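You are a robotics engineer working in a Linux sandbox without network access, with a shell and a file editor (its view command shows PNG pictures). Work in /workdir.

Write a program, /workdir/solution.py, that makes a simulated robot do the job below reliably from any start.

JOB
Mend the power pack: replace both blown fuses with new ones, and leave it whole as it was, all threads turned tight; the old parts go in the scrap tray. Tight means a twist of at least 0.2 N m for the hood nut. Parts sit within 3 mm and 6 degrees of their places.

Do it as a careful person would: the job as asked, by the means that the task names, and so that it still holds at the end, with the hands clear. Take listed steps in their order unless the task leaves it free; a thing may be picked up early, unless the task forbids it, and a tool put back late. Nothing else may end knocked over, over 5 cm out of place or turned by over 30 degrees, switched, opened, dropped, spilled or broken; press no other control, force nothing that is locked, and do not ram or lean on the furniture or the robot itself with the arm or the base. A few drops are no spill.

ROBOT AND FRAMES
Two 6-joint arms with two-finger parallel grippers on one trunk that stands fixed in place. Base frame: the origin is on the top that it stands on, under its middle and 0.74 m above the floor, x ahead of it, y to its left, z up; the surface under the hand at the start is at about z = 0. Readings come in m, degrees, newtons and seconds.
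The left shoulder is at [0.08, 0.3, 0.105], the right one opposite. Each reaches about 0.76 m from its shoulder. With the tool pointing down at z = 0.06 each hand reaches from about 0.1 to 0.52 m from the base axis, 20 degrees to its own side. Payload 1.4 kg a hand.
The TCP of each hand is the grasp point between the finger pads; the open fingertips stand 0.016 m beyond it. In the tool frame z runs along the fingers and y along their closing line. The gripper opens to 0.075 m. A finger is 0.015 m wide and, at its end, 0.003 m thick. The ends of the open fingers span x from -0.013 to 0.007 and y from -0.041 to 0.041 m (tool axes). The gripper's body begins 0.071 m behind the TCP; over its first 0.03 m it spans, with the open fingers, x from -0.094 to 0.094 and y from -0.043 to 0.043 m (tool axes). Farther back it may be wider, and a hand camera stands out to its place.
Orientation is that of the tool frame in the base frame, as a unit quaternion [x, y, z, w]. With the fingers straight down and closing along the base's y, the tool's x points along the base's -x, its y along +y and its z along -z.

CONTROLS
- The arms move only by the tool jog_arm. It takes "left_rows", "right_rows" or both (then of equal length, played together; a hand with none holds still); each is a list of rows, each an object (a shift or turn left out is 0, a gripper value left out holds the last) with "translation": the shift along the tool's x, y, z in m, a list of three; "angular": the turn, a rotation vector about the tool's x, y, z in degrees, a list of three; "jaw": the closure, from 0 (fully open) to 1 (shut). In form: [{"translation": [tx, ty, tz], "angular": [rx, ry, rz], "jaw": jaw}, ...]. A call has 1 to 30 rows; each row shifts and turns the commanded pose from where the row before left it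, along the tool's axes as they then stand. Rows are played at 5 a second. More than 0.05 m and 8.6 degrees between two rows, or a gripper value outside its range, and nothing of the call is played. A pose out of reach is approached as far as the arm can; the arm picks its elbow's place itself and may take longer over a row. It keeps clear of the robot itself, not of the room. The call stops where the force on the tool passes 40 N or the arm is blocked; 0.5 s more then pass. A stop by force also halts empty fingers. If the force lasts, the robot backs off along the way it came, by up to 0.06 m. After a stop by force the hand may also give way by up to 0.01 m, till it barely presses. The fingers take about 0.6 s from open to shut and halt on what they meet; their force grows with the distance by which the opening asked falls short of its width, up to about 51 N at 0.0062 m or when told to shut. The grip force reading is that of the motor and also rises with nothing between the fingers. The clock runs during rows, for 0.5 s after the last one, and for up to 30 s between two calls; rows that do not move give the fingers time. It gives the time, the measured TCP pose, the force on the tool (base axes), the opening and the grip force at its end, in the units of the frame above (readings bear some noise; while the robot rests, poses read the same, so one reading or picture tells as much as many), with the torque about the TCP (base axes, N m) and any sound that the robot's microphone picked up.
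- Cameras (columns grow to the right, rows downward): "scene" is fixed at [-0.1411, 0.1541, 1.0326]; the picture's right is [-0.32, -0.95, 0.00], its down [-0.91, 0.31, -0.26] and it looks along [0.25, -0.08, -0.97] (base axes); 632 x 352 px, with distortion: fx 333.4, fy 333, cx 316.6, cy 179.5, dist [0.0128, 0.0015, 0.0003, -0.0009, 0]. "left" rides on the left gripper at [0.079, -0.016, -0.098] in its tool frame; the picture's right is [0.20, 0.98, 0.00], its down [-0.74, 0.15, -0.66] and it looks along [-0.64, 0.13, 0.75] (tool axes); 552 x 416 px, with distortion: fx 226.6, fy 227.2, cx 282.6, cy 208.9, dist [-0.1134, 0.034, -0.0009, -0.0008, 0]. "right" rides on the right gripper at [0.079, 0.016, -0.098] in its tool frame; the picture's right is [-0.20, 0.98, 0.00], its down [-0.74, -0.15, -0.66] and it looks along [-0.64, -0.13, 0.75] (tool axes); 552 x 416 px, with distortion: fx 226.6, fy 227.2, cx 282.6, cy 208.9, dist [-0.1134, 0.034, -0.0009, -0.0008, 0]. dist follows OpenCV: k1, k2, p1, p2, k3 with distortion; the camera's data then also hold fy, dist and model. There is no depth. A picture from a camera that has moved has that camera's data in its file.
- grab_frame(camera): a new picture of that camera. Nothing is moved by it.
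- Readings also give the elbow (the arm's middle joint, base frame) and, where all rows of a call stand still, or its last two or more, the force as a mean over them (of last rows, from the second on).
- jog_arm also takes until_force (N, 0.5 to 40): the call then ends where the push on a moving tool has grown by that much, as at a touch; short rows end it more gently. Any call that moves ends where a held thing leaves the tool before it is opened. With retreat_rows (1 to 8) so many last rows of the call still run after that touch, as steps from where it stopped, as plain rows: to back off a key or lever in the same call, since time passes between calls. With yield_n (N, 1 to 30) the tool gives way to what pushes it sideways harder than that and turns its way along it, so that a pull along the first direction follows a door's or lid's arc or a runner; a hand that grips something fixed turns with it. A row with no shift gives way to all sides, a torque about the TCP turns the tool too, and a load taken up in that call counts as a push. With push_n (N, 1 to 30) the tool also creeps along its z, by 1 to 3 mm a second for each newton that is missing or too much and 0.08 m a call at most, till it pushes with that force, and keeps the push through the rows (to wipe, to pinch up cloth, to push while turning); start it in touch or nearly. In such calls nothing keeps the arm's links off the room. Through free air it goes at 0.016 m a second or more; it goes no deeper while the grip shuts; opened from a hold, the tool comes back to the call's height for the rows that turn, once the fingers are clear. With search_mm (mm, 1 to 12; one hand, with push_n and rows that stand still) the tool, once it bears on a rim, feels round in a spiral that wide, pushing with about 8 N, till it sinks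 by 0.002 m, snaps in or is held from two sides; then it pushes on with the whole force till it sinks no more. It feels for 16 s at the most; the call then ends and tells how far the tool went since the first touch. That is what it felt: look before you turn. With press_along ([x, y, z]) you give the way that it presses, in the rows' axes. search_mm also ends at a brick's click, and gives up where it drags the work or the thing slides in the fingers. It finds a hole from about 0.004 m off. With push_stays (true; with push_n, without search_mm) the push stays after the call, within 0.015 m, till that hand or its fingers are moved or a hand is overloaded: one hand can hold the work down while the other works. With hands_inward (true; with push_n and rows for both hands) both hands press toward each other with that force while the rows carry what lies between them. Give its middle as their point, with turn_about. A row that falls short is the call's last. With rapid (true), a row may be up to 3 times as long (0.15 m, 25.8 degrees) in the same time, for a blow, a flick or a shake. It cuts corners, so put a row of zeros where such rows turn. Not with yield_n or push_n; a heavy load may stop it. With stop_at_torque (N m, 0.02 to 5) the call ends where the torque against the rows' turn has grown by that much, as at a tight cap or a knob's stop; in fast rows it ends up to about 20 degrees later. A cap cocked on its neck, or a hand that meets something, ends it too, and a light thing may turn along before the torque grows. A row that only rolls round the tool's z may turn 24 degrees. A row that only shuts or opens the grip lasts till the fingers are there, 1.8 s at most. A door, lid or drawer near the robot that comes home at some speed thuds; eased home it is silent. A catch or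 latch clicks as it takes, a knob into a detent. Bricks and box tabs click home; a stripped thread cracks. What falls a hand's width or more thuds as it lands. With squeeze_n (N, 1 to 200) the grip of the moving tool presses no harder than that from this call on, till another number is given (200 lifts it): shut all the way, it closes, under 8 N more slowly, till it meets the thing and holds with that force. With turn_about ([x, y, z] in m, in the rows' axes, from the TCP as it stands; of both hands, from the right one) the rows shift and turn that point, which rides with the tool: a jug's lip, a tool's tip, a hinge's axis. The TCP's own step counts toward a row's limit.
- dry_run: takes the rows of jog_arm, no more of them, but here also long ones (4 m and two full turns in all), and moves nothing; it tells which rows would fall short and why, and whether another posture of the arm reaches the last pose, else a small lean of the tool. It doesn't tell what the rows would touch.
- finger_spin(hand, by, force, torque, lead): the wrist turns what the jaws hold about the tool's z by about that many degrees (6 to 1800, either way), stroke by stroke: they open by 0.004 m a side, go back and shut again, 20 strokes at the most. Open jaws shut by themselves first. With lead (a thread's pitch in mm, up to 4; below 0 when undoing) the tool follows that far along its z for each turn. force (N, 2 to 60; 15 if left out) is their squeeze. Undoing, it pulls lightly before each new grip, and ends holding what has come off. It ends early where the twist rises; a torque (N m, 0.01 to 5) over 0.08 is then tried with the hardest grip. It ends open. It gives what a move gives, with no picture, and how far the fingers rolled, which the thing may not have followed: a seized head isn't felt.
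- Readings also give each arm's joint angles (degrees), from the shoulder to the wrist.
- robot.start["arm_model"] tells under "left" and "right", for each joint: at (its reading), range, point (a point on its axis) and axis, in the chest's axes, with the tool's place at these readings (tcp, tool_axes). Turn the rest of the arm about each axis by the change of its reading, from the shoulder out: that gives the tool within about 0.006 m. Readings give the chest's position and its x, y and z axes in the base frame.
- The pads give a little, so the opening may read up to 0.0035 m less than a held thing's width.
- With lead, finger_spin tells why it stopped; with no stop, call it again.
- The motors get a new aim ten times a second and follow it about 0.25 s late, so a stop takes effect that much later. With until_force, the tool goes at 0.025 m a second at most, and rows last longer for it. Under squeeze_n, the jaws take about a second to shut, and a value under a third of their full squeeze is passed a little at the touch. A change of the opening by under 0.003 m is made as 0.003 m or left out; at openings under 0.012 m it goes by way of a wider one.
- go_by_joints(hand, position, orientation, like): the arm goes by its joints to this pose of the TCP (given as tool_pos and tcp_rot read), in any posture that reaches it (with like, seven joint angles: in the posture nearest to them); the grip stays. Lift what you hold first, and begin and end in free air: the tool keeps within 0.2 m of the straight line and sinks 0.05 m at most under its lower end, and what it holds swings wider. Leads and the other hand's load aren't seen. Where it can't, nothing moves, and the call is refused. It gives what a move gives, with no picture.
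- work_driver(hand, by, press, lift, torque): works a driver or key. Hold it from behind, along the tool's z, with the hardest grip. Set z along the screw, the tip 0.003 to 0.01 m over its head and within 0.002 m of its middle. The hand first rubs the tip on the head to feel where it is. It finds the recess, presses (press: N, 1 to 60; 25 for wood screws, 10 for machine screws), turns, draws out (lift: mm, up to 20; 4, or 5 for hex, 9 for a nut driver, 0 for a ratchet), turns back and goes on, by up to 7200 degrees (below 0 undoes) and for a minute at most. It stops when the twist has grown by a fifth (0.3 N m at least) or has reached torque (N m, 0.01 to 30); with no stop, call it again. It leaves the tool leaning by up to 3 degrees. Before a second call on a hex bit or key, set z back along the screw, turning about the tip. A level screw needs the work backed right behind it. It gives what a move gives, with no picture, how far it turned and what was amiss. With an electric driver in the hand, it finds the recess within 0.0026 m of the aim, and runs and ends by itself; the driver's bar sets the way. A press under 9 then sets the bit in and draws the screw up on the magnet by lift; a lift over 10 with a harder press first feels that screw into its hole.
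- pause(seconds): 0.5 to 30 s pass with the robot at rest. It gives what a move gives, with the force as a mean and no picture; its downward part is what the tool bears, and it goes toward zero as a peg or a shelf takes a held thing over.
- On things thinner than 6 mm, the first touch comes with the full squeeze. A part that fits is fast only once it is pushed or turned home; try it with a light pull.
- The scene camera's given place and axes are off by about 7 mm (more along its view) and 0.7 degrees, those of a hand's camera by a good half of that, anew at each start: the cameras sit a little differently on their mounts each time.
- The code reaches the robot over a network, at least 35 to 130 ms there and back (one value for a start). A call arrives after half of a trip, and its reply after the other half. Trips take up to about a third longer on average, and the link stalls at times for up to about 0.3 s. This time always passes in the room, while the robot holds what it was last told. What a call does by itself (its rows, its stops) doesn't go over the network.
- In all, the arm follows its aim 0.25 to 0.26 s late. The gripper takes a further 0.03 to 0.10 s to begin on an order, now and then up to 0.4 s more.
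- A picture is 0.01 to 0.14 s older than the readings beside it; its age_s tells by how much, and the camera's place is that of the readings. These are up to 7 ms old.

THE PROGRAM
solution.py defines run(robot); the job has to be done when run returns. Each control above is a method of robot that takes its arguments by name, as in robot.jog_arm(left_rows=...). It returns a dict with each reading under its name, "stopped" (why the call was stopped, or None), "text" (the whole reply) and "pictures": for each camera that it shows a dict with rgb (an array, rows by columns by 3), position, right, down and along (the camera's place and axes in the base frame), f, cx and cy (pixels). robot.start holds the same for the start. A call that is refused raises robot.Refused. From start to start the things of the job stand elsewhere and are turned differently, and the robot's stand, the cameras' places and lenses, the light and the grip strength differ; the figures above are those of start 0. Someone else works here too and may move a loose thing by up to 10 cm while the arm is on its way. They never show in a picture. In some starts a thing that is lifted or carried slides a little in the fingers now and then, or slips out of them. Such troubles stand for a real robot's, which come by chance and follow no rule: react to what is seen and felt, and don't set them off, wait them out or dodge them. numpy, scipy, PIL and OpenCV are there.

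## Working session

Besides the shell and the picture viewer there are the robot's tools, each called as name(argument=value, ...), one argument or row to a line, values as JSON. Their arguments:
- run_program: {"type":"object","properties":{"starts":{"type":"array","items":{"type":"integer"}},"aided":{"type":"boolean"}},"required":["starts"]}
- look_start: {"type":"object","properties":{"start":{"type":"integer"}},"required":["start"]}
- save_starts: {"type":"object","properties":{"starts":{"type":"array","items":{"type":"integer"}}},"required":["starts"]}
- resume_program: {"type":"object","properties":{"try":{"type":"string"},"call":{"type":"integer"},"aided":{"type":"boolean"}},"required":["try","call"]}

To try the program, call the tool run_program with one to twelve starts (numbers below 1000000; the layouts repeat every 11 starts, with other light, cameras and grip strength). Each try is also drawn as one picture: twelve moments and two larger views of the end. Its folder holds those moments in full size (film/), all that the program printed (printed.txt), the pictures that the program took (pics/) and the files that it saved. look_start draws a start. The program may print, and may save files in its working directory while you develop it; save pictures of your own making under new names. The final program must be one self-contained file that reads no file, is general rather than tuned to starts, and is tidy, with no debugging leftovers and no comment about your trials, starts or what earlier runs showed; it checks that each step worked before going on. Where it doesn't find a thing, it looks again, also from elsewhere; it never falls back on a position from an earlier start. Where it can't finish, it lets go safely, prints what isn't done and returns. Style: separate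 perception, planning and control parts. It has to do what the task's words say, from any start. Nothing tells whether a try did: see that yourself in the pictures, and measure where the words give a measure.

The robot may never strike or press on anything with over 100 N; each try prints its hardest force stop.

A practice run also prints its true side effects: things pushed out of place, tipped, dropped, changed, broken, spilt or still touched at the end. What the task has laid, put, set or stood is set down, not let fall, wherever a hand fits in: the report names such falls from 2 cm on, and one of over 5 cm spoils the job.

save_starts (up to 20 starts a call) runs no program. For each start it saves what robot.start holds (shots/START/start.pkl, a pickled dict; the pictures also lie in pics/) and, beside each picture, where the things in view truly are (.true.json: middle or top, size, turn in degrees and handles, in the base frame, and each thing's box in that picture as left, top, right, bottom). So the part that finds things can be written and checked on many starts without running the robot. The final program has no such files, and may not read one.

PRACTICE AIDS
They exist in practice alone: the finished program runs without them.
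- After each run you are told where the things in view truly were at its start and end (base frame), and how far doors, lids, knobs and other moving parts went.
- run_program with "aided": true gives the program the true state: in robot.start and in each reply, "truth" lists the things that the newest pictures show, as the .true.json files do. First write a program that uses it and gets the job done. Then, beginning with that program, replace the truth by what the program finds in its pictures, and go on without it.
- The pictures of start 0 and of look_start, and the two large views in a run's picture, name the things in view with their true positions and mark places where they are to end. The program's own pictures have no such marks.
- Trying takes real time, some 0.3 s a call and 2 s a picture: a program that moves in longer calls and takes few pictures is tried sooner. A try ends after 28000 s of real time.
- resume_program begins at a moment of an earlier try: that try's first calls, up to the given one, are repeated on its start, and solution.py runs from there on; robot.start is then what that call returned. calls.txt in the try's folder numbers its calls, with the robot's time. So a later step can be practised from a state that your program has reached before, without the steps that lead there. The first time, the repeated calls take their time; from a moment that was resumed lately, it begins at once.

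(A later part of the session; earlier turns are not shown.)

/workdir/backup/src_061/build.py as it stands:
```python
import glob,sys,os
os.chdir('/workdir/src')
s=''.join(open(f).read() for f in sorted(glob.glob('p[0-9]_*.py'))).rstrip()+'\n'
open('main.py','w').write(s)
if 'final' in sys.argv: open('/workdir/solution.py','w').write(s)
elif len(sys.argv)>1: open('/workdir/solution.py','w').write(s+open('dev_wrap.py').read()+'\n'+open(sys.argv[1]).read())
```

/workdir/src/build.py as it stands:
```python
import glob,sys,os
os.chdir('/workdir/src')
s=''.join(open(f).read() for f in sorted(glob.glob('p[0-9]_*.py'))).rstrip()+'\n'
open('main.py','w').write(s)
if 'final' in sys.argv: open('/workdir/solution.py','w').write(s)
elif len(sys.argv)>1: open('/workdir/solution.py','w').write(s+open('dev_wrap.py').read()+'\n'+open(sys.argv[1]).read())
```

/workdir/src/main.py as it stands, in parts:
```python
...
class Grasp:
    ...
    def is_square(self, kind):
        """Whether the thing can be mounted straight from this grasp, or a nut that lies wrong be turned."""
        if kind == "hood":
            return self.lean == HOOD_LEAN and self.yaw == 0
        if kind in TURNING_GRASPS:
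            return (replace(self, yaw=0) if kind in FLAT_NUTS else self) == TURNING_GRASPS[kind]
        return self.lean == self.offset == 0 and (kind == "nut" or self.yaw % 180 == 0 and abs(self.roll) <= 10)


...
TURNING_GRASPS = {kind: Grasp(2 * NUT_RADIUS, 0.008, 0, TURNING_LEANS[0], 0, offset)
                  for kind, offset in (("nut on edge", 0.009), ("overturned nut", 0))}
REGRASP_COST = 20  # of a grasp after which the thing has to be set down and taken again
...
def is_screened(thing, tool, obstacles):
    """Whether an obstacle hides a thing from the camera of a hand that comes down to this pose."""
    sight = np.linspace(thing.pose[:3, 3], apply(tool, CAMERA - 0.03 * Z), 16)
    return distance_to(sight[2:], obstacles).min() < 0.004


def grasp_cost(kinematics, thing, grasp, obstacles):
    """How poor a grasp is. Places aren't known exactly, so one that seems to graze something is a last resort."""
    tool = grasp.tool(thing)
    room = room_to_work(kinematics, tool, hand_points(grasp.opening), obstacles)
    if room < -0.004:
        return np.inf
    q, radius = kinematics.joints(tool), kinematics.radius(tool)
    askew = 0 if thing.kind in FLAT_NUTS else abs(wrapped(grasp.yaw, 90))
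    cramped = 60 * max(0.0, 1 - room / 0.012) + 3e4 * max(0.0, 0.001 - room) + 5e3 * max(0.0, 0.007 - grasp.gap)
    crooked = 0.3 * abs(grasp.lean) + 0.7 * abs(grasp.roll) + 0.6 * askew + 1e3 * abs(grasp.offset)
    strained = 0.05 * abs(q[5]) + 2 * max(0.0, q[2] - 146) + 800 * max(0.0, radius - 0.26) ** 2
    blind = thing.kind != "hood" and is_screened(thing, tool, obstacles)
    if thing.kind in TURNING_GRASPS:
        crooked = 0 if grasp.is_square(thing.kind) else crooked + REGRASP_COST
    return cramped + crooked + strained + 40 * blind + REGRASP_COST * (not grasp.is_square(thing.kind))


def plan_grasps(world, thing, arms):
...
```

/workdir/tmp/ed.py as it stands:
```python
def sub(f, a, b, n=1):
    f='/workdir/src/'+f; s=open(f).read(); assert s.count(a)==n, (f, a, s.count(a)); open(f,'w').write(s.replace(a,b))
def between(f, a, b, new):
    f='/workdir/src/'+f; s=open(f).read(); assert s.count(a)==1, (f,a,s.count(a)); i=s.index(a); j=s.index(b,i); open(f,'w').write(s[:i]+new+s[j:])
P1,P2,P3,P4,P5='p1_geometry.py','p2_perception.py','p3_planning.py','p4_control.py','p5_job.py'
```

```bash
cd /workdir/src; cat p5_job.py
```

```text
# ======================================================================================
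# The job
# ======================================================================================

ATTEMPTS, SEARCHES = 8, 3  # for one step
HOOD_LIFT, HOOD_CARRY = 0.063, 0.085  # to where it is just off the studs, and well clear of them
OBSTRUCTED = 0.0125  # a touch this far above a surface is not the surface
NUT_SEATS = [frame((*stud[:2], NUT_SEATED)) for stud in STUDS]
FUSE_SEATS = [frame(holder) for holder in HOLDERS]


class Job:
    def __init__(self, robot):
        self.robot = robot
        self.arms = [Arm(robot, side) for side in ("left", "right")]
        self.hood = Thing("hood")
        self.nuts, self.blown, self.new = ([Thing(kind), Thing(kind)] for kind in ("nut", "blown fuse", "new fuse"))
        self.world = World(things=[self.hood, *self.nuts, *self.blown, *self.new])
        self.views = []  # of the first look round
        self.tours = 0

    def steps(self):
        """All that is to be done, as (what, how, with which thing)."""
        def twice(what, how, things):
            return [(what.format(which), how, thing) for which, thing in zip(("first", "second"), things)]

        return [("draw the hands back", self.draw_back),
                ("find the pack", self.find_pack),
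                ("find the tray and the new fuses", self.map_table),
                *twice("take the {} nut off", self.remove_nut, self.nuts),
                ("take the hood off", self.open_pack),
                *twice("put the {} blown fuse in the tray", self.scrap_fuse, self.blown),
                *twice("fit the {} new fuse", self.fit_fuse, self.new),
                ("put the hood back", self.fit_hood),
                *twice("screw the {} nut tight", self.fit_nut, self.nuts)]

    def attempt(self, what, how, *things):
        """Does one step, starting it afresh from wherever things are after a trouble. Returns whether it got done."""
        troubles = []
        while len(troubles) < ATTEMPTS and troubles.count(NotFound) < SEARCHES:
            try:
                if troubles:
                    self.get_clear()
                how(*things)
                return True
            except (Trouble, self.robot.Refused) as trouble:
                print(f"Trying to {what}: {trouble}.")
                troubles.append(type(trouble))
        return False

    # ---- moving ----------------------------------------------------------------------

    def arm_of(self, kinematics):
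        return next(arm for arm in self.arms if arm.kinematics is kinematics)

    def arm_near(self, pose):
        return min(self.arms, key=lambda arm: arm.kinematics.radius(pose))

    def withdraw(self, arm):
        home = station(arm.kinematics, *HOME)
        if apart(arm.pose, home) > 0.03 and not arm.go(home, self.world):
            raise Trouble(f"the {arm.side} hand finds no way back")

    def try_to_go(self, arm, goal, opening=None, then=()):
        """Takes one hand to a goal, with the other one out of its way. Returns whether there was a way."""
        if goal is None:
            return False
        self.withdraw(next(other for other in self.arms if other is not arm))
        return arm.go(goal, self.world, opening, then)

    def hover(self, arm, tool, height, opening=None):
        """Takes a hand to above a pose on the pack."""
        if not self.try_to_go(arm, within_reach(arm.kinematics, shifted(tool, height * Z)), opening):
            raise Trouble(f"the {arm.side} hand finds no way to the pack")

    def get_clear(self):
        """Lets go of what is mounted and lifts the hands out of where they were at work."""
        for arm in self.arms:
            arm.stop_pressing()
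            if arm.is_shut and arm.held is None:
                arm.release(arm.opening + 0.012)
            height = HOOD_GRIP_HEIGHT + HOOD_CARRY if arm.held is self.hood else LOOKOUT_HEIGHT
            rise = min(HOOD_CARRY, height - arm.pose[2, 3])
            if rise > 0.01:
                arm.move(within_reach(arm.kinematics, shifted(arm.pose, rise * Z)), step=0.008)

    def draw_back(self):
        for arm in self.arms:
            arm.leave_start()

    def finish(self):
        self.get_clear()
        for arm in self.arms:
            if arm.held is not None:
                self.park(arm)
            self.withdraw(arm)

    def let_go(self):
        """Lowers what is still held onto whatever is under it."""
        for arm in self.arms:
            if arm.held is not None:
                above_table = arm.held.pose[2, 3] - HEIGHT_AT_REST[arm.held.kind]
                arm.press(shifted(arm.pose, -(above_table + 0.007) * Z), until_force=6)
                arm.stop_pressing()
                arm.release(arm.opening + 0.012)
                arm.back_off(0.05)

    # ---- looking ---------------------------------------------------------------------

    def find_pack(self):
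        """Looks round, finds the pack and measures the joints' offsets on it."""
        shots, sightings = [], []
        aside = (0, 12, -12, 22, -22)[self.tours % 5]
        self.tours += 1
        for arm, (bearing, radius, spin) in itertools.product(self.arms, TOUR):
            if self.try_to_go(arm, station(arm.kinematics, bearing + aside / 2, radius, spin - aside), FULL_OPENING):
                shots.append((arm, arm.read, arm.look()))
        pack = find_pack([view for _, _, view in shots])
        if pack is None:
            raise Trouble("the pack is not in sight")
        self.note_closed_pack(pack)
        self.note_table([view for _, _, view in shots])
        for arm in reversed(self.arms):
            for pose in pack_lookouts(arm.kinematics, pack):
                if self.try_to_go(arm, pose):
                    shots.append((arm, arm.read, arm.look()))
                    hood = find_hood(shots[-1][2], pack, radius=0.05)
                    if hood is not None:
                        sightings.append((arm.kinematics, arm.read, inverse(hood) @ arm.pose))
            if sum(kinematics is arm.kinematics for kinematics, _, _ in sightings) < 2:
                raise Trouble(f"the {arm.side} camera doesn't make out the hood")
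        self.note_closed_pack(calibrate_joints(sightings, pack))
        for arm, read, view in shots:
            view.pose = arm.kinematics.true_pose(read) @ arm.mount
        self.views = [view for _, _, view in shots]

    def note_closed_pack(self, pose):
        """Its front is taken to face the robot till it is open. The hood's x points away from the arm that lifts it."""
        world = self.world
        world.pack = aligned(pose, level((0, 0, 0), -90))
        world.mount(self.hood, inverse(world.pack) @ facing(self.arm_near(pose).kinematics, pose) @ HALF_TURN)
        for nut, seat in zip(self.nuts, NUT_SEATS):
            world.mount(nut, seat)

    def note_table(self, views):
        world = self.world
        world.leaflet = None
        world.table = TableMap([view.behind(world.screens()) for view in views])
        world.leaflet = world.table.find_leaflet()

    def map_table(self):
        world = self.world
        self.note_table(self.views)
        score, rest = max((find_slab(view.behind(world.screens()), woodenness, REST_HALF, REST_BASE, view.eye, 0.2)
                           for view in self.views), key=itemgetter(0))
        world.rest = rest if score > 0.72 else None
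        if not world.sees_tray(self.views):
            self.search(world.pack, "tray", world.sees_tray)
        for fuse in self.new:
            fuse.pose = world.pack
            if not world.sees(fuse, self.views):
                self.search_for(fuse)

    def search(self, near, what, sees):
        """Looks over the table with both hands' cameras, beginning near a pose, till a view shows what is sought."""
        for kinematics, pose in lookouts([arm.kinematics for arm in self.arms], near):
            arm = self.arm_of(kinematics)
            if self.try_to_go(arm, pose) and sees([arm.look()]):
                return
        raise NotFound(f"the {what} is nowhere to be seen")

    def search_for(self, thing):
        world = self.world
        thing.place, thing.hints = None, []
        for seat in world.free_seats(FUSE_SEATS, thing) if thing.kind in FUSES and self.hood.place != "pack" else ():
            if apart(thing.pose, world.pack @ seat) < 0.06 and self.holder_is_filled(seat):
                thing.seat, thing.pose, thing.place = seat, world.pack @ seat, "clips"
                return
        try:
            self.search(thing.pose, thing.kind, lambda views: world.sees(thing, views))
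        except NotFound:
            world.follow_hints(thing)
            raise

    def holder_is_filled(self, seat, arm=None):
        """Looks at a holder from above, or with this arm from where it is."""
        if arm is None:
            arm = self.arm_near(self.world.pack @ seat)
            self.hover(arm, ClipWork(arm, self.world.pack @ seat).tool(), 0.03, ClipWork.OPENING)
        view, pack = self.look_at_pack(arm)
        return shows_fuse(view, pack @ seat)

    def look_at_pack(self, arm):
        """A view, and the pack's pose as this arm has it in this posture. The hand stays where it is."""
        world, known, start = self.world, self.world.pack, arm.pose
        for by in (0, 0.015 * Z, 0.02 * (Z + X), 0.02 * (Z - X)):
            if np.any(by):
                arm.move(within_reach(arm.kinematics, shifted(start, by)))
            view = arm.look()
            pose = world.sight_pack(view)
            if pose is None:
                pose = world.sight_pack(view, far=True)
            if pose is not None:
                break
        else:
            self.get_clear()
            self.search(known, "pack", lambda views: world.sight_pack(views[0], far=True) is not None)
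            raise Trouble(f"the {arm.side} camera didn't make out the pack")
        if apart(pose, known) > 0.015:
            raise Trouble("the pack has been moved")
        if np.any(by):
            arm.move(start)
        return view, pose

    def slide_of_held(self, arm, view):
        """Measures where the held thing is in the fingers. Returns by how much that has changed."""
        thing = arm.held
        along_pads = np.abs(arm.hold[0, :3].round())
        if thing.kind == "hood":
            pose = find_hood(view, thing.pose, radius=0.015, turns=4)
            shows = pose is not None
        elif thing.kind == "new fuse" and along_pads[0]:
            pose, shows = fit_rims(view, thing.pose)
        else:
            pose, share = best_fit(view, thing.kind, thing.pose, (*0.003 * along_pads, 0, 0, 0), along_pads)
            shows = share > 0.33
        if not shows:
            return np.inf
        slide = distance_between(pose, thing.pose)
        arm.carry(thing, inverse(arm.pose) @ pose, arm.is_square)
        return slide

    # ---- picking up and setting down -------------------------------------------------

    def approach(self, thing, arms):
        """Takes a hand to just short of a loose thing, for the best grasp that can be reached: if possible with one
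        of these arms, and unlike those that have failed."""
        def cost_of(plan):
            cost, kinematics, grasp = plan
            return cost + 100 * (self.arm_of(kinematics) not in arms) + 8 * thing.tried.count((kinematics, grasp.yaw))

        plans = plan_grasps(self.world, thing, [arm.kinematics for arm in self.arms])
        for _ in range(min(len(plans), 40)):
            plans.sort(key=cost_of)
            _, kinematics, grasp = plans.pop(0)
            thing.tried.append((kinematics, grasp.yaw))
            arm, tool = self.arm_of(kinematics), grasp.tool(thing)
            if self.try_to_go(arm, backed_off(kinematics, tool, 0.05), grasp.opening, then=[tool]):
                return arm, grasp
        thing.place = None
        raise Trouble(f"no hand gets at the {thing.kind}")

    def close_in(self, arm, grasp, thing, tolerance):
        """Comes down on a thing in stages, looking at each. Returns whether all is as the grasp was planned."""
        planned, kind = thing.pose, thing.kind
        for distance in (0.025, 0.01, None):
            view = arm.look()
            if not self.world.sees(thing, [view], 0.13) and not self.world.hides(view, thing):
                thing.place = None
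                return False
            moved = distance_between(planned, thing.pose) > tolerance or angle_between(planned, thing.pose) > 15
            if moved or thing.kind != kind:
                return False
            if distance is not None:
                stage = grasp.tool(thing) @ frame(-distance * Z)
                arm.reach(stage)
                if distance_between(arm.pose, stage) > 0.0035:  # a finger has come down on something
                    return False
        return True

    def touch_down(self, arm, grasp, thing):
        """Feels for the surface under a thing, and moves the thing along its line of sight to the height felt."""
        sight = apply(arm.pose, arm.mount[:3, 3]) - thing.pose[:3, 3]
        for again in (False, True, True):
            if again:
                arm.reach(shifted(grasp.tool(thing), (0.01 + grasp.standoff) * Z))
            rise = arm.touch(shifted(grasp.tool(thing), grasp.standoff * Z))
            thing.pose = shifted(thing.pose, sight * rise / sight[2])
            if abs(rise) < 0.003:
                break
        arm.settle(shifted(grasp.tool(thing), grasp.standoff * Z))

    def pick_up(self, thing, arms):
        """Picks up a loose thing, with one of these arms if they can. Returns the arm."""
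        for failures in range(ATTEMPTS):
            if thing.place is None:
                self.search_for(thing)
            if thing.place == "pack":
                raise Trouble(f"the {thing.kind} sits on the pack")
            if thing.place == "clips":
                return self.pull_fuse(arms[0], thing)
            arm, grasp = self.approach(thing, arms)
            if self.close_in(arm, grasp, thing, (0.001 if thing.place == "tray" else 0.006) + 0.003 * failures):
                break
            arm.back_off(0.04)
        else:
            raise Trouble(f"the {thing.kind} isn't where it was seen")
        if thing.kind == "hood":
            arm.move(grasp.tool(thing))
        else:
            self.touch_down(arm, grasp, thing)
            if grasp.roll:  # so that the hand sinks as its lower finger slides in
                arm.press(shifted(arm.pose, -(grasp.standoff + 0.002) * Z))
        self.take_hold(arm, grasp, thing)
        thing.tried.clear()
        arm.back_off(0.04)
        return arm

    def take_hold(self, arm, grasp, thing):
        arm.grip(NutWork.SQUEEZE if thing.kind in NUTS else 200)
        check_width(arm, grasp.width, thing.kind)
        arm.carry(thing, grasp.hold(thing, arm.pose), grasp.is_square(thing.kind))
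        if thing.kind not in NUTS[1:]:
            self.slide_of_held(arm, arm.look())
        if thing.kind == "new fuse":
            arm.is_square &= ClipWork.suits(arm.hold)

    def set_down(self, arm, places, surface, still_there=lambda: True):
        """Sets the held thing down at the best of these places, unless a last look from above speaks against it."""
        thing, world = arm.held, self.world
        opening = arm.opening + 0.012
        for tool in plan_set_downs(world, arm.kinematics, thing, arm.hold, opening, places)[:30]:
            if self.try_to_go(arm, backed_off(arm.kinematics, tool, 0.05), then=[tool]):
                break
        else:
            raise Trouble(f"there is no place for the {thing.kind}")
        if not still_there():
            return
        thing.spots.append(tool @ arm.hold)
        arm.move(shifted(tool, 0.012 * Z))
        if arm.touch(tool) > OBSTRUCTED:
            raise Trouble(f"something is in the way of the {thing.kind}")
        arm.press(shifted(arm.pose, 0.002 * Z))  # so that the fingers don't drag the surface along as they open
        arm.release(opening, surface)
        thing.pose = levelled(thing.pose, world.surfaces(thing.kind)[surface][0][2, 3])
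        arm.back_off(0.05)
        if not world.sees(thing, [arm.look()], 0.13):
            self.search_for(thing)

    def park(self, arm, taker=None):
        """Sets the held thing down on the table, within reach of the arm that is to take it from there."""
        world, lifter = self.world, self.arm_near(self.world.pack).kinematics
        for_hood = table_places(world, self.hood, lifter, lifter)[:1] if self.hood.place == "pack" else []
        keep_free = [part for _, pose in for_hood for part in boxes_of(Thing("hood", pose))]
        self.set_down(arm, table_places(world, arm.held, arm.kinematics, (taker or arm).kinematics, keep_free), "table")

    def turn_nut(self, arm):
        """Sets the held nut down with the hand leant the other way, a quarter turn nearer to upright."""
        nut = arm.held
        nut.kind = NUTS[NUTS.index(nut.kind) - 1]
        leant = Grasp(2 * NUT_RADIUS, 0, 0, TURNING_LEANS[1]).tool(Thing(nut.kind))
        arm.carry(nut, frame(arm.hold[:3, 3], leant[:3, :3].T), square=False)
        self.park(arm)

    def fetch(self, thing, arms, square=True):
        """Gets a loose thing into one of these hands, by way of the table if need be. Returns the arm."""
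        for _ in range(ATTEMPTS):
            arm = next((arm for arm in self.arms if arm.held is thing), None) or self.pick_up(thing, arms)
            if arm.is_square and thing.kind in NUTS[1:]:
                self.turn_nut(arm)
            elif arm in arms and (arm.is_square or not square):
                return arm
            else:
                self.park(arm, arm if arm in arms else arms[0])
        raise Trouble(f"there is no good grasp of the {thing.kind}")

    def put_aside(self, thing, arm):
        for _ in range(ATTEMPTS):
            if thing.place == "table":
                return
            self.park(self.fetch(thing, [arm], square=False))
        raise Trouble(f"the {thing.kind} doesn't stay on the table")

    # ---- taking the pack apart -------------------------------------------------------

    def remove_nut(self, nut):
        arm = self.arm_near(self.world.pack @ nut.seat)
        if nut.place == "pack":
            self.get_round_nut(arm, nut).undo()
            arm.back_off(0.02)
        self.put_aside(nut, arm)

    def get_round_nut(self, arm, nut):
        """Brings the open fingers down on both sides of a nut on its stud."""
        yaw = yaw_over_stud(arm.kinematics, self.world.pack, nut.pose)
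        self.hover(arm, NutWork(arm, nut, nut.pose[:3, 3]).tool(yaw), 0.025, NutWork.OPENING)
        view, pack = self.look_at_pack(arm)
        pose, share = fit_shape(view, "nut", pack @ inverse(self.world.pack) @ nut.pose, ON_THE_LEVEL)
        if share < 0.4:
            nut.place = None
            raise Trouble("the nut isn't on its stud")
        nut.pose = levelled(pose, nut.pose[2, 3])
        work = NutWork(arm, nut, nut.pose[:3, 3])
        arm.move(work.tool(yaw, 0.002), step=0.008)
        return work

    def remove_hood(self):
        """Ends with a look at the open pack from where the hood is held over it, and returns that."""
        hood, world = self.hood, self.world
        arm = self.arm_near(world.pack)
        if hood.place == "pack":
            self.hover(arm, HOOD_GRASP.tool(hood), 0.03, HOOD_GRASP.opening)
            hood.pose = self.look_at_pack(arm)[1] @ hood.seat
            arm.reach(HOOD_GRASP.tool(hood), tolerance=0.001)
            self.take_hold(arm, HOOD_GRASP, hood)
            arm.move(shifted(arm.pose, HOOD_LIFT * Z), step=0.007)
            arm.move(within_reach(arm.kinematics, shifted(arm.pose, (HOOD_CARRY - HOOD_LIFT) * Z)))
            self.slide_of_held(arm, arm.look())
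        self.put_aside(hood, arm)
        self.hover(arm, HOOD_GRASP.tool(Thing("hood", world.pack @ hood.seat)), 0.045, FULL_OPENING)
        return self.look_at_pack(arm)

    def open_pack(self):
        """The clips tell which side is the pack's front."""
        view, pack = self.remove_hood()
        if clips_seen(view, pack @ HALF_TURN) > clips_seen(view, pack):
            self.world.turn_pack_round()
        for fuse, seat in zip(self.blown, FUSE_SEATS):
            self.world.mount(fuse, seat)

    def scrap_fuse(self, fuse):
        world = self.world
        arm = self.arm_near(world.tray)
        if fuse.place == "pack":
            self.pull_fuse(arm, fuse)
        for _ in range(ATTEMPTS):
            if fuse.place == "tray":
                return
            self.fetch(fuse, [arm], square=False)
            self.set_down(arm, tray_places(world, fuse), "tray", lambda: self.tray_unmoved(arm))
        raise Trouble("the blown fuse doesn't get into the tray")

    def pull_fuse(self, arm, fuse):
        """Takes a fuse out of its clips, or off their tops. Returns the arm."""
        self.hover(arm, ClipWork(arm, fuse.pose).tool(), 0.03, ClipWork.OPENING)
        arm.reach(ClipWork(arm, self.look_at_pack(arm)[1] @ fuse.seat).tool(up=0.013))
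        ClipWork(arm, self.look_at_pack(arm)[1] @ fuse.seat).pull(fuse)
        return arm

    def tray_unmoved(self, arm):
        known = self.world.tray
        if not self.world.sees_tray([arm.look()]):
            self.search(known, "tray", self.world.sees_tray)
            return False
        return apart(known, self.world.tray) < 0.008 and angle_between(known, self.world.tray) < 10

    # ---- putting it together again ---------------------------------------------------

    def fit_fuse(self, fuse):
        world, arm = self.world, None
        if fuse.place != "pack":
            arm = self.fetch(fuse, self.arms)
            seats = world.free_seats(FUSE_SEATS, fuse)
            fuse.seat = min(seats, key=lambda seat: arm.kinematics.radius(world.pack @ seat))
            self.insert_fuse(arm, fuse)
        if not self.holder_is_filled(fuse.seat, arm):
            fuse.place = None
            raise Trouble("the new fuse isn't in its holder")

    def insert_fuse(self, arm, fuse):
        self.hover(arm, ClipWork(arm, self.world.pack @ fuse.seat).ready(), 0.02)
        for _ in range(2):
            view, pack = self.look_at_pack(arm)
            if 0.002 < self.slide_of_held(arm, view) < np.inf:
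                arm.is_square = False
                raise Trouble("the fuse has slid in the fingers")
            work = ClipWork(arm, pack @ fuse.seat)
            arm.reach(work.ready())
        arm.is_square = False  # a push that fails twists it in the fingers
        work.push_in()
        arm.release(work.OPENING)
        self.world.mount(fuse, fuse.seat)
        arm.back_off(0.025)

    def fit_hood(self):
        hood = self.hood
        arm = self.arm_near(self.world.pack)
        seat = self.remove_hood()[1] @ hood.seat
        seat = levelled(seat, seat[2, 3])
        self.fetch(hood, [arm])
        self.hover(arm, seat @ inverse(arm.hold), HOOD_CARRY)
        for aside in feeling_round((0.002, 6)):
            for height in (0.017,) if aside.any() else (HOOD_LIFT, 0.017):
                if self.slide_of_held(arm, arm.look()) == np.inf:
                    raise Trouble("the hood can't be made out in the fingers")
                tool = shifted(seat, aside) @ inverse(arm.hold)
                arm.reach(shifted(tool, height * Z))
            arm.press(shifted(tool, -0.004 * Z))
            if arm.pose[2, 3] < tool[2, 3] + 0.003:
                break
        else:
            raise Trouble("the hood doesn't go over the studs")
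        arm.stop_pressing()
        arm.release(HOOD_GRASP.opening)
        self.world.mount(hood, hood.seat)
        arm.back_off(0.04)
        seen = self.look_at_pack(arm)[1]
        if seen[2, 3] - seat[2, 3] > 0.003 or tilt_of(seen) > 3:
            raise Trouble("the hood doesn't sit flat")

    def fit_nut(self, nut):
        arm = self.arm_near(self.world.pack @ nut.seat)
        if nut.place == "pack":
            work = self.get_round_nut(arm, nut)
            work.regrip(work.high, work.SQUEEZE)
        else:
            work = self.set_on_stud(arm, nut)
        if not work.do_up():
            work.undo()
            raise Trouble("the nut jammed short of its seat")
        arm.back_off(0.025)

    def set_on_stud(self, arm, nut):
        world = self.world
        self.fetch(nut, [arm])
        seat = min(world.free_seats(NUT_SEATS, nut), key=lambda seat: apart(seat, nut.seat))
        on_stud = levelled(world.pack @ seat, NUT_FREE)
        tool = level(on_stud[:3, 3], yaw_over_stud(arm.kinematics, world.pack, on_stud) + 180) @ inverse(arm.hold)
        self.hover(arm, tool, 0.03)
        view, pack = self.look_at_pack(arm)
        if self.slide_of_held(arm, view) > 0.0012:
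            arm.is_square = False
            raise Trouble("the nut has slid in the fingers")
        stud = levelled(seat, STUD_TOP)
        tip, share = fit_shape(view, "stud", pack @ stud, (0.0015, 0.0015, 0, 0, 0, 0), reaches=(3, 2, 1.5))
        stud = inverse(pack) @ tip if share > 0.4 else stud
        arm.move(shifted(tool, 0.012 * Z), step=0.008)
        tip = self.look_at_pack(arm)[1] @ stud
        work = NutWork(arm, nut, tip[:3, 3] + (NUT_FREE - STUD_TOP) * Z)
        work.start_thread()
        return work


def run(robot):
    job = Job(robot)
    steps = job.steps()
    while steps and job.attempt(*steps[0]):
        steps.pop(0)
    if not job.attempt("get the hands clear", job.finish):
        job.attempt("let go", job.let_go)
    print("Not done: " + "; ".join(step[0] for step in steps) if steps else "The power pack is mended.")
```

```bash
cd /workdir/src; sed -n 560,794p p2_perception.py
```

```text
            yaws = (0,) if lie in FLAT_NUTS else range(0, 360, 8)
            matches = (silhouette.match(lie, turned(guess, yaw * Z)) for yaw in yaws)
            found.append((*max(matches, key=itemgetter(0)), lie))
    return found


def find_pack(views):
    """The closed pack, by a pair of nuts with the hood's slots between them."""
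    nuts = [(score, pose[:3, 3], view)
            for view in views for score, pose in spot_nuts(view, np.append(view.eye[:2], STUD_TOP), 0.3)]
    span = np.linalg.norm(STUDS[1] - STUDS[0])
    pairs = [(a, b) for a, b in itertools.permutations(nuts, 2) if abs(np.linalg.norm(b[1] - a[1]) - span) < 0.04]
    pairs.sort(key=lambda pair: -2 * pair[0][0] - pair[1][0] - (pair[0][2] is pair[1][2]))
    for (_, a, view), (_, b, _) in pairs[:24]:
        middle, yaw = a + span / 2 * unit(b - a), np.degrees(np.arctan2(b[1] - a[1], b[0] - a[0]))
        hood = find_hood(view, level((*middle[:2], 0), yaw))
        if hood is not None:
            return levelled(hood)
    return None


def clips_seen(view, pack):
    """How much brass there is where the open pack has its fuse clips."""
    clip = lattice((-0.005, -0.008, 0), (0.005, 0.008, 0), 0.001)
    clips = [holder + side * 0.015 * X + clip for holder in HOLDERS for side in (1, -1)]
    return sample(brassiness(view.rgb), view.project(apply(pack, np.vstack(clips))), 0).mean()


def shows_fuse(view, seat):
    """Whether a fuse hides the green board between a holder's clips."""
    body = view.project(apply(seat, lattice((-0.009, -0.001, 0.002), (0.009, 0.001, 0.002), 0.001)))
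    return sample(boardness(view.rgb), body, 1).mean() < 0.1


# ---- what is where -------------------------------------------------------------------

@dataclass(eq=False)
class Thing:
    kind: str  # "hood", or one of NUTS or FUSES
    pose: np.ndarray = field(default_factory=frame)
    place: str = None  # "pack" (mounted), "hand" or what it lies on; None while that isn't known
    seat: np.ndarray = field(default_factory=frame)  # where it is mounted, in the pack's frame
    tried: list = field(default_factory=list)  # the arms and yaws of the grasps that haven't got it
    spots: list = field(default_factory=list)  # where a hand has come down with it
    hints: list = field(default_factory=list)  # the sightings of a search, however doubtful


@dataclass
class World:
    """What is known of the table. The fixtures are poses, or None while they haven't been seen."""
    pack: np.ndarray = None
    tray: np.ndarray = None
    rest: np.ndarray = None
    leaflet: np.ndarray = None  # at the middle of its front foot, with y toward its back
    table: TableMap = None
    things: list = field(default_factory=list)

    def all(self, *kinds):
        return [thing for thing in self.things if thing.kind in kinds]

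    @property
    def hood(self):
        return self.all("hood")[0]

    def obstacles(self, without=(), floor=0.0, tray_wall=(0.006, 0.0)):
        """All that a hand working on a surface at this height has to keep off.
        The tray's wall is taken to reach so far inward and outward from its outer face."""
        found = FURNITURE + FOOT_PLATES
        if self.pack is not None:
            found += [block(self.pack, PACK_HALF, 0, DECK), box(self.pack, (-0.064, 0.018, 0), (0.08, 0.052, 0.084))]
            found += [block(self.pack @ frame(stud), (0.004, 0.004), -0.06, 0) for stud in STUDS]
            found += [block(self.pack @ frame(holder), (0.022, 0.008), -0.02, 0.002) for holder in HOLDERS]
        if self.tray is not None:
            inner, outer = TRAY_HALF - tray_wall[0], TRAY_HALF + tray_wall[1]
            for tray, corner in itertools.product((self.tray, self.tray @ HALF_TURN), np.diag(inner + outer) - outer):
                found.append(box(tray, (*corner, -0.02), (*outer, TRAY_RIM)))
        if self.rest is not None:
            found += [block(self.rest @ frame(cradle), (0.003, 0.01), 0, REST_TOP) for cradle in CRADLES]
            found.append(block(self.rest, REST_HALF, 0, REST_BASE))
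        if self.leaflet is not None:
            board, half = self.leaflet @ frame(rotation=turn(-LEAFLET_LEAN * X)), LEAFLET_WIDTH / 2 + 0.012
            found.append(box(board, (-half, -0.008, 0), (half, 0.2, LEAFLET_LENGTH)))
        things = [thing for thing in self.things if thing.place and thing not in without]
        found += [part for thing in things for part in boxes_of(thing)]
        return [obstacle for obstacle in found if corners_of(obstacle)[:, 2].max() > floor + 0.005]

    def around(self, thing):
        """The obstacles to grasping a loose thing. Neither finger may be on the other side of the tray's wall."""
        tray_wall = (TRAY_WALL, 0.015) if thing.place == "tray" else (0.02, 0.0)
        return self.obstacles([thing], thing.pose[2, 3] - HEIGHT_AT_REST[thing.kind], tray_wall)

    def screens(self, height=0.0):
        """The corners of all that is tall enough to hide things lying at this height."""
        ball = unit(lattice((-1, -1, -1), (1, 1, 1), 1))
        rods = [np.vstack([start + radius * ball, end + radius * ball]) for start, end, radius in TRUNK]
        parts = rods + [corners_of(obstacle) for obstacle in self.obstacles(without=self.all(*NUTS, *FUSES))]
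        tall = [corners for corners in parts if corners[:, 2].max() > height + 0.03]
        return [np.maximum(corners, (-np.inf, -np.inf, height)) for corners in tall]

    def surfaces(self, kind):
        """Where a loose thing can lie, the highest first, as {name: (pose at the height of its origin, half size)}."""
        hood = self.hood
        tops = {"hood": (hood.pose if hood.place in ("pack", "table") else None, HOOD_TOP, PACK_HALF),
                "board": (self.pack if hood.place != "pack" else None, DECK, BOARD_HALF - 0.003),
                "rest": (self.rest, REST_BASE, REST_HALF), "tray": (self.tray, TRAY_FLOOR, TRAY_HALF),
                "table": (TABLE_MIDDLE, 0.0, TABLE_HALF)}
        return {name: (shifted(pose, (height + HEIGHT_AT_REST[kind]) * Z), half)
                for name, (pose, height, half) in tops.items() if pose is not None}

    def locate(self, view, kind, near, radius):
        """The nuts or fuses that a view shows within this radius of a pose, as (certainty, pose, kind, surface)."""
        surfaces, find = self.surfaces(kind), find_nuts if kind in NUTS else find_fuses

        def surface_under(pose):
            under = (name for name, (top, half) in surfaces.items() if all(np.abs(inverse(top) @ pose)[:2, 3] < half))
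            return next(under, None)

        found = []
        for name, (top, half) in surfaces.items():
            size = np.linalg.norm(half)
            if apart(top, near) < radius + size:
                centre, reach = (top, size) if size < radius else (levelled(near, top[2, 3]), radius)
                unscreened = view.behind(self.screens(top[2, 3] - HEIGHT_AT_REST[kind]))
                found += [(*seen, name) for seen in find(unscreened, kind, centre[:3, 3], reach)
                          if surface_under(seen[1]) == name and apart(seen[1], near) < radius]
        return found

    def sees(self, thing, views, radius=None):
        """Notes where these views show a loose thing, if they do: anywhere, or within a radius of where it was."""
        if thing.kind == "hood":
            return self.sees_loose_hood(views[0])
        alike = self.all(*NUTS) if thing.kind in NUTS else self.all(thing.kind)
        others = [other.pose for other in alike if other is not thing and other.place]
        found = []
        for view in views:
            region = (thing.pose, radius) if radius else (view.pose, 0.28)
            for certainty, pose, kind, surface in self.locate(view, thing.kind, *region):
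                if all(apart(view.at_height(pose, other[2, 3]), other) > 0.014 for other in others):
                    thing.hints.append((certainty, pose, kind, surface))
                    moved, same = apart(pose, thing.pose) if thing.place else np.inf, kind == thing.kind
                    if certainty + 0.23 * (same and moved < 0.008) > SURE:
                        found.append((certainty + 0.3 * max(0.0, 1 - moved / 0.04) + 0.08 * same, pose, kind, surface))
        if not found:
            return False
        _, pose, kind, surface = max(found, key=itemgetter(0))
        if surface == "tray":  # it slides at the lightest touch
            self.sees_tray(views)
        self.note(thing, pose, kind, surface)
        return True

    def follow_hints(self, thing):
        """Takes a thing that no view was sure of to be where the doubtful sightings agree most."""
        def backing(hint):
            return hint[0] + sum(other[0] ** 2 for other in thing.hints if apart(other[1], hint[1]) < 0.015)

        if thing.hints:
            self.note(thing, *max(thing.hints, key=backing)[1:])

    def note(self, thing, pose, kind, surface):
        """Takes a sighting of a nut or a fuse over. A nut may have fallen back onto a stud."""
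        if kind in FUSES:
            pose = aligned(pose, thing.pose)
        elif kind in FLAT_NUTS:
            pose = level(pose[:3, 3], yaw_of(thing.pose))
        thing.pose, thing.kind, thing.place = pose, kind, surface
        for stud in STUDS if kind in NUTS and surface in ("hood", "board") else ():
            if apart(pose, self.pack @ frame(stud)) < 0.01:
                thing.pose, thing.kind, thing.place = levelled(self.pack @ frame(stud), NUT_FREE), "nut", "pack"

    def hides(self, view, thing):
        """Whether something tall stands between the camera and where a thing is thought to be."""
        view = view.behind(self.screens(thing.pose[2, 3] - HEIGHT_AT_REST[thing.kind]))
        return thing.kind != "hood" and view.sees(view.project(corners_of(boxes_of(thing)[0]))).mean() < 0.7

    def sees_loose_hood(self, view):
        """Notes whether the hood lies on the table, has fallen back into its seat or is askew on top of something."""
        hood, on_table = self.hood, HEIGHT_AT_REST["hood"]
        heights = (hood.pose[2, 3],) if hood.place else (on_table, on_table / 2, 0.0)
        sought = (find_hood(view, levelled(hood.pose, height), *reach)
                  for reach in ((0.03, 8), (0.16, 46)) for height in heights)
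        pose = next((pose for pose in sought if pose is not None), None)
        if pose is None:
            return False
        if tilt_of(pose) < 5 and pose[2, 3] < on_table + 0.01:
            hood.pose, hood.place = levelled(pose, on_table), "table"
        elif tilt_of(pose) < 3 and apart(pose, self.pack) < 0.012 and abs(pose[2, 3]) < 0.007:
            self.mount(hood, hood.seat)
        else:
            hood.pose, hood.place = pose, "askew"
        return True

    def sees_tray(self, views):
        """Notes where these views show the tray, if they do. What lies in it has moved with it."""
        certainty, tray = max((find_tray(view.behind(self.screens())) for view in views), key=itemgetter(0))
        if certainty < 0.5:
            return False
        if self.tray is not None:
            tray = aligned(tray, self.tray)
            self.move_things(("tray",), tray @ inverse(self.tray))
        self.tray = tray
        return True

    def sight_pack(self, view, far=False):
        """The pack's pose by its hood or its board, or None. It is sought near where it was, or farther off."""
        view = view.behind([corners_of(boxes_of(thing)[0]) for thing in self.things if thing.place == "hand"])
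        if self.hood.place == "pack":
            pose = find_hood(view, self.pack, *((0.14, 46) if far else (0.02, 4)))
        else:
            guess = find_slab(view, boardness, BOARD_HALF, DECK, self.pack[:3, 3], 0.12)[1] if far else self.pack
            pose = find_board(view, aligned(guess, self.pack))
        if pose is not None:
            self.move_things(("pack", "clips", "board"), levelled(pose) @ inverse(self.pack))
            self.pack = levelled(pose)
        return pose

    def move_things(self, places, motion):
        for thing in self.things:
            if thing.place in places:
                thing.pose = motion @ thing.pose

    def mount(self, thing, seat):
        thing.seat, thing.pose, thing.place = seat, self.pack @ seat, "pack"

    def turn_pack_round(self):
        """The pack's front is where its back was taken to be."""
        self.pack = self.pack @ HALF_TURN
        for thing in self.things:
            thing.seat = HALF_TURN @ thing.seat

    def free_seats(self, seats, but):
        """Those of these places on the pack that no other thing is mounted in."""
        taken = [thing.pose for thing in self.things if thing.place == "pack" and thing not in (but, self.hood)]
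        return [seat for seat in seats if all(apart(self.pack @ seat, pose) > 0.02 for pose in taken)]
```

```bash
cd /workdir/src; PYTHONPATH=/workdir/tmp python3 - <<'E'
from ed import *
sub(P3,'''    blind = thing.kind != "hood" and is_screened(thing, tool, obstacles)
    if thing.kind in TURNING_GRASPS:
        crooked = 0 if grasp.is_square(thing.kind) else crooked + REGRASP_COST
    return cramped + crooked + strained + 40 * blind + REGRASP_COST * (not grasp.is_square(thing.kind))
''','''    blind = thing.kind != "hood" and is_screened(thing, tool, obstacles)
    square = grasp.is_square(thing.kind)
    if thing.kind in TURNING_GRASPS:  # its lean is wanted, and no other grasp gets the nut any nearer to upright
        crooked = 0 if square else crooked + REGRASP_COST
    return cramped + crooked + strained + 40 * blind + REGRASP_COST * (not square)
''',1)
sub(P5,'NUTS[1:]','TURNING_GRASPS',2)
E
grep -n "NUTS\[1:\]\|^NUTS\|^FLAT_NUTS" p*.py; python3 build.py; python3 /workdir/tmp/unused.py; awk 'length>120' main.py; python3 build.py final; wc -l /workdir/solution.py; python3 -m pyflakes /workdir/solution.py 2>&1 | head; rm -rf /workdir/backup/src_063; cp -r /workdir/src /workdir/backup/src_063; grep -n "open(\|imwrite\|\.save\|truth\|pickle" /workdir/solution.py; head -30 /workdir/solution.py
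```

```text
p1_geometry.py:188:NUTS = ("nut", "nut on edge", "overturned nut")
p1_geometry.py:189:FLAT_NUTS, FUSES = ("nut", "overturned nut"), ("new fuse", "blown fuse")
unused: ['run']
attrs []
undefined set()
2415 /workdir/solution.py
python3.13: No module named pyflakes
"""Mends the power pack: both blown fuses go to the scrap tray, two new ones go in,
and the hood is put back and screwed tight.

Lengths are in metres and angles in degrees. A pose is a 4 x 4 matrix in the base frame.
The file has five parts: geometry, perception, planning, control and the job itself.
"""
import copy
import functools
import itertools
import re
from dataclasses import dataclass, field, replace
from operator import itemgetter

import cv2
import numpy as np
from scipy.ndimage import map_coordinates
from scipy.optimize import least_squares
from scipy.spatial import ConvexHull
from scipy.spatial.transform import Rotation

# ======================================================================================
# Geometry: frames, the arms' kinematics and the shapes of the things
# ======================================================================================

X, Y, Z = np.eye(3)
FINGERS_DOWN = np.diag([-1.0, 1.0, -1.0])
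HALF_TURN = np.diag([-1.0, -1.0, 1.0, 1.0])
inverse = np.linalg.inv
```

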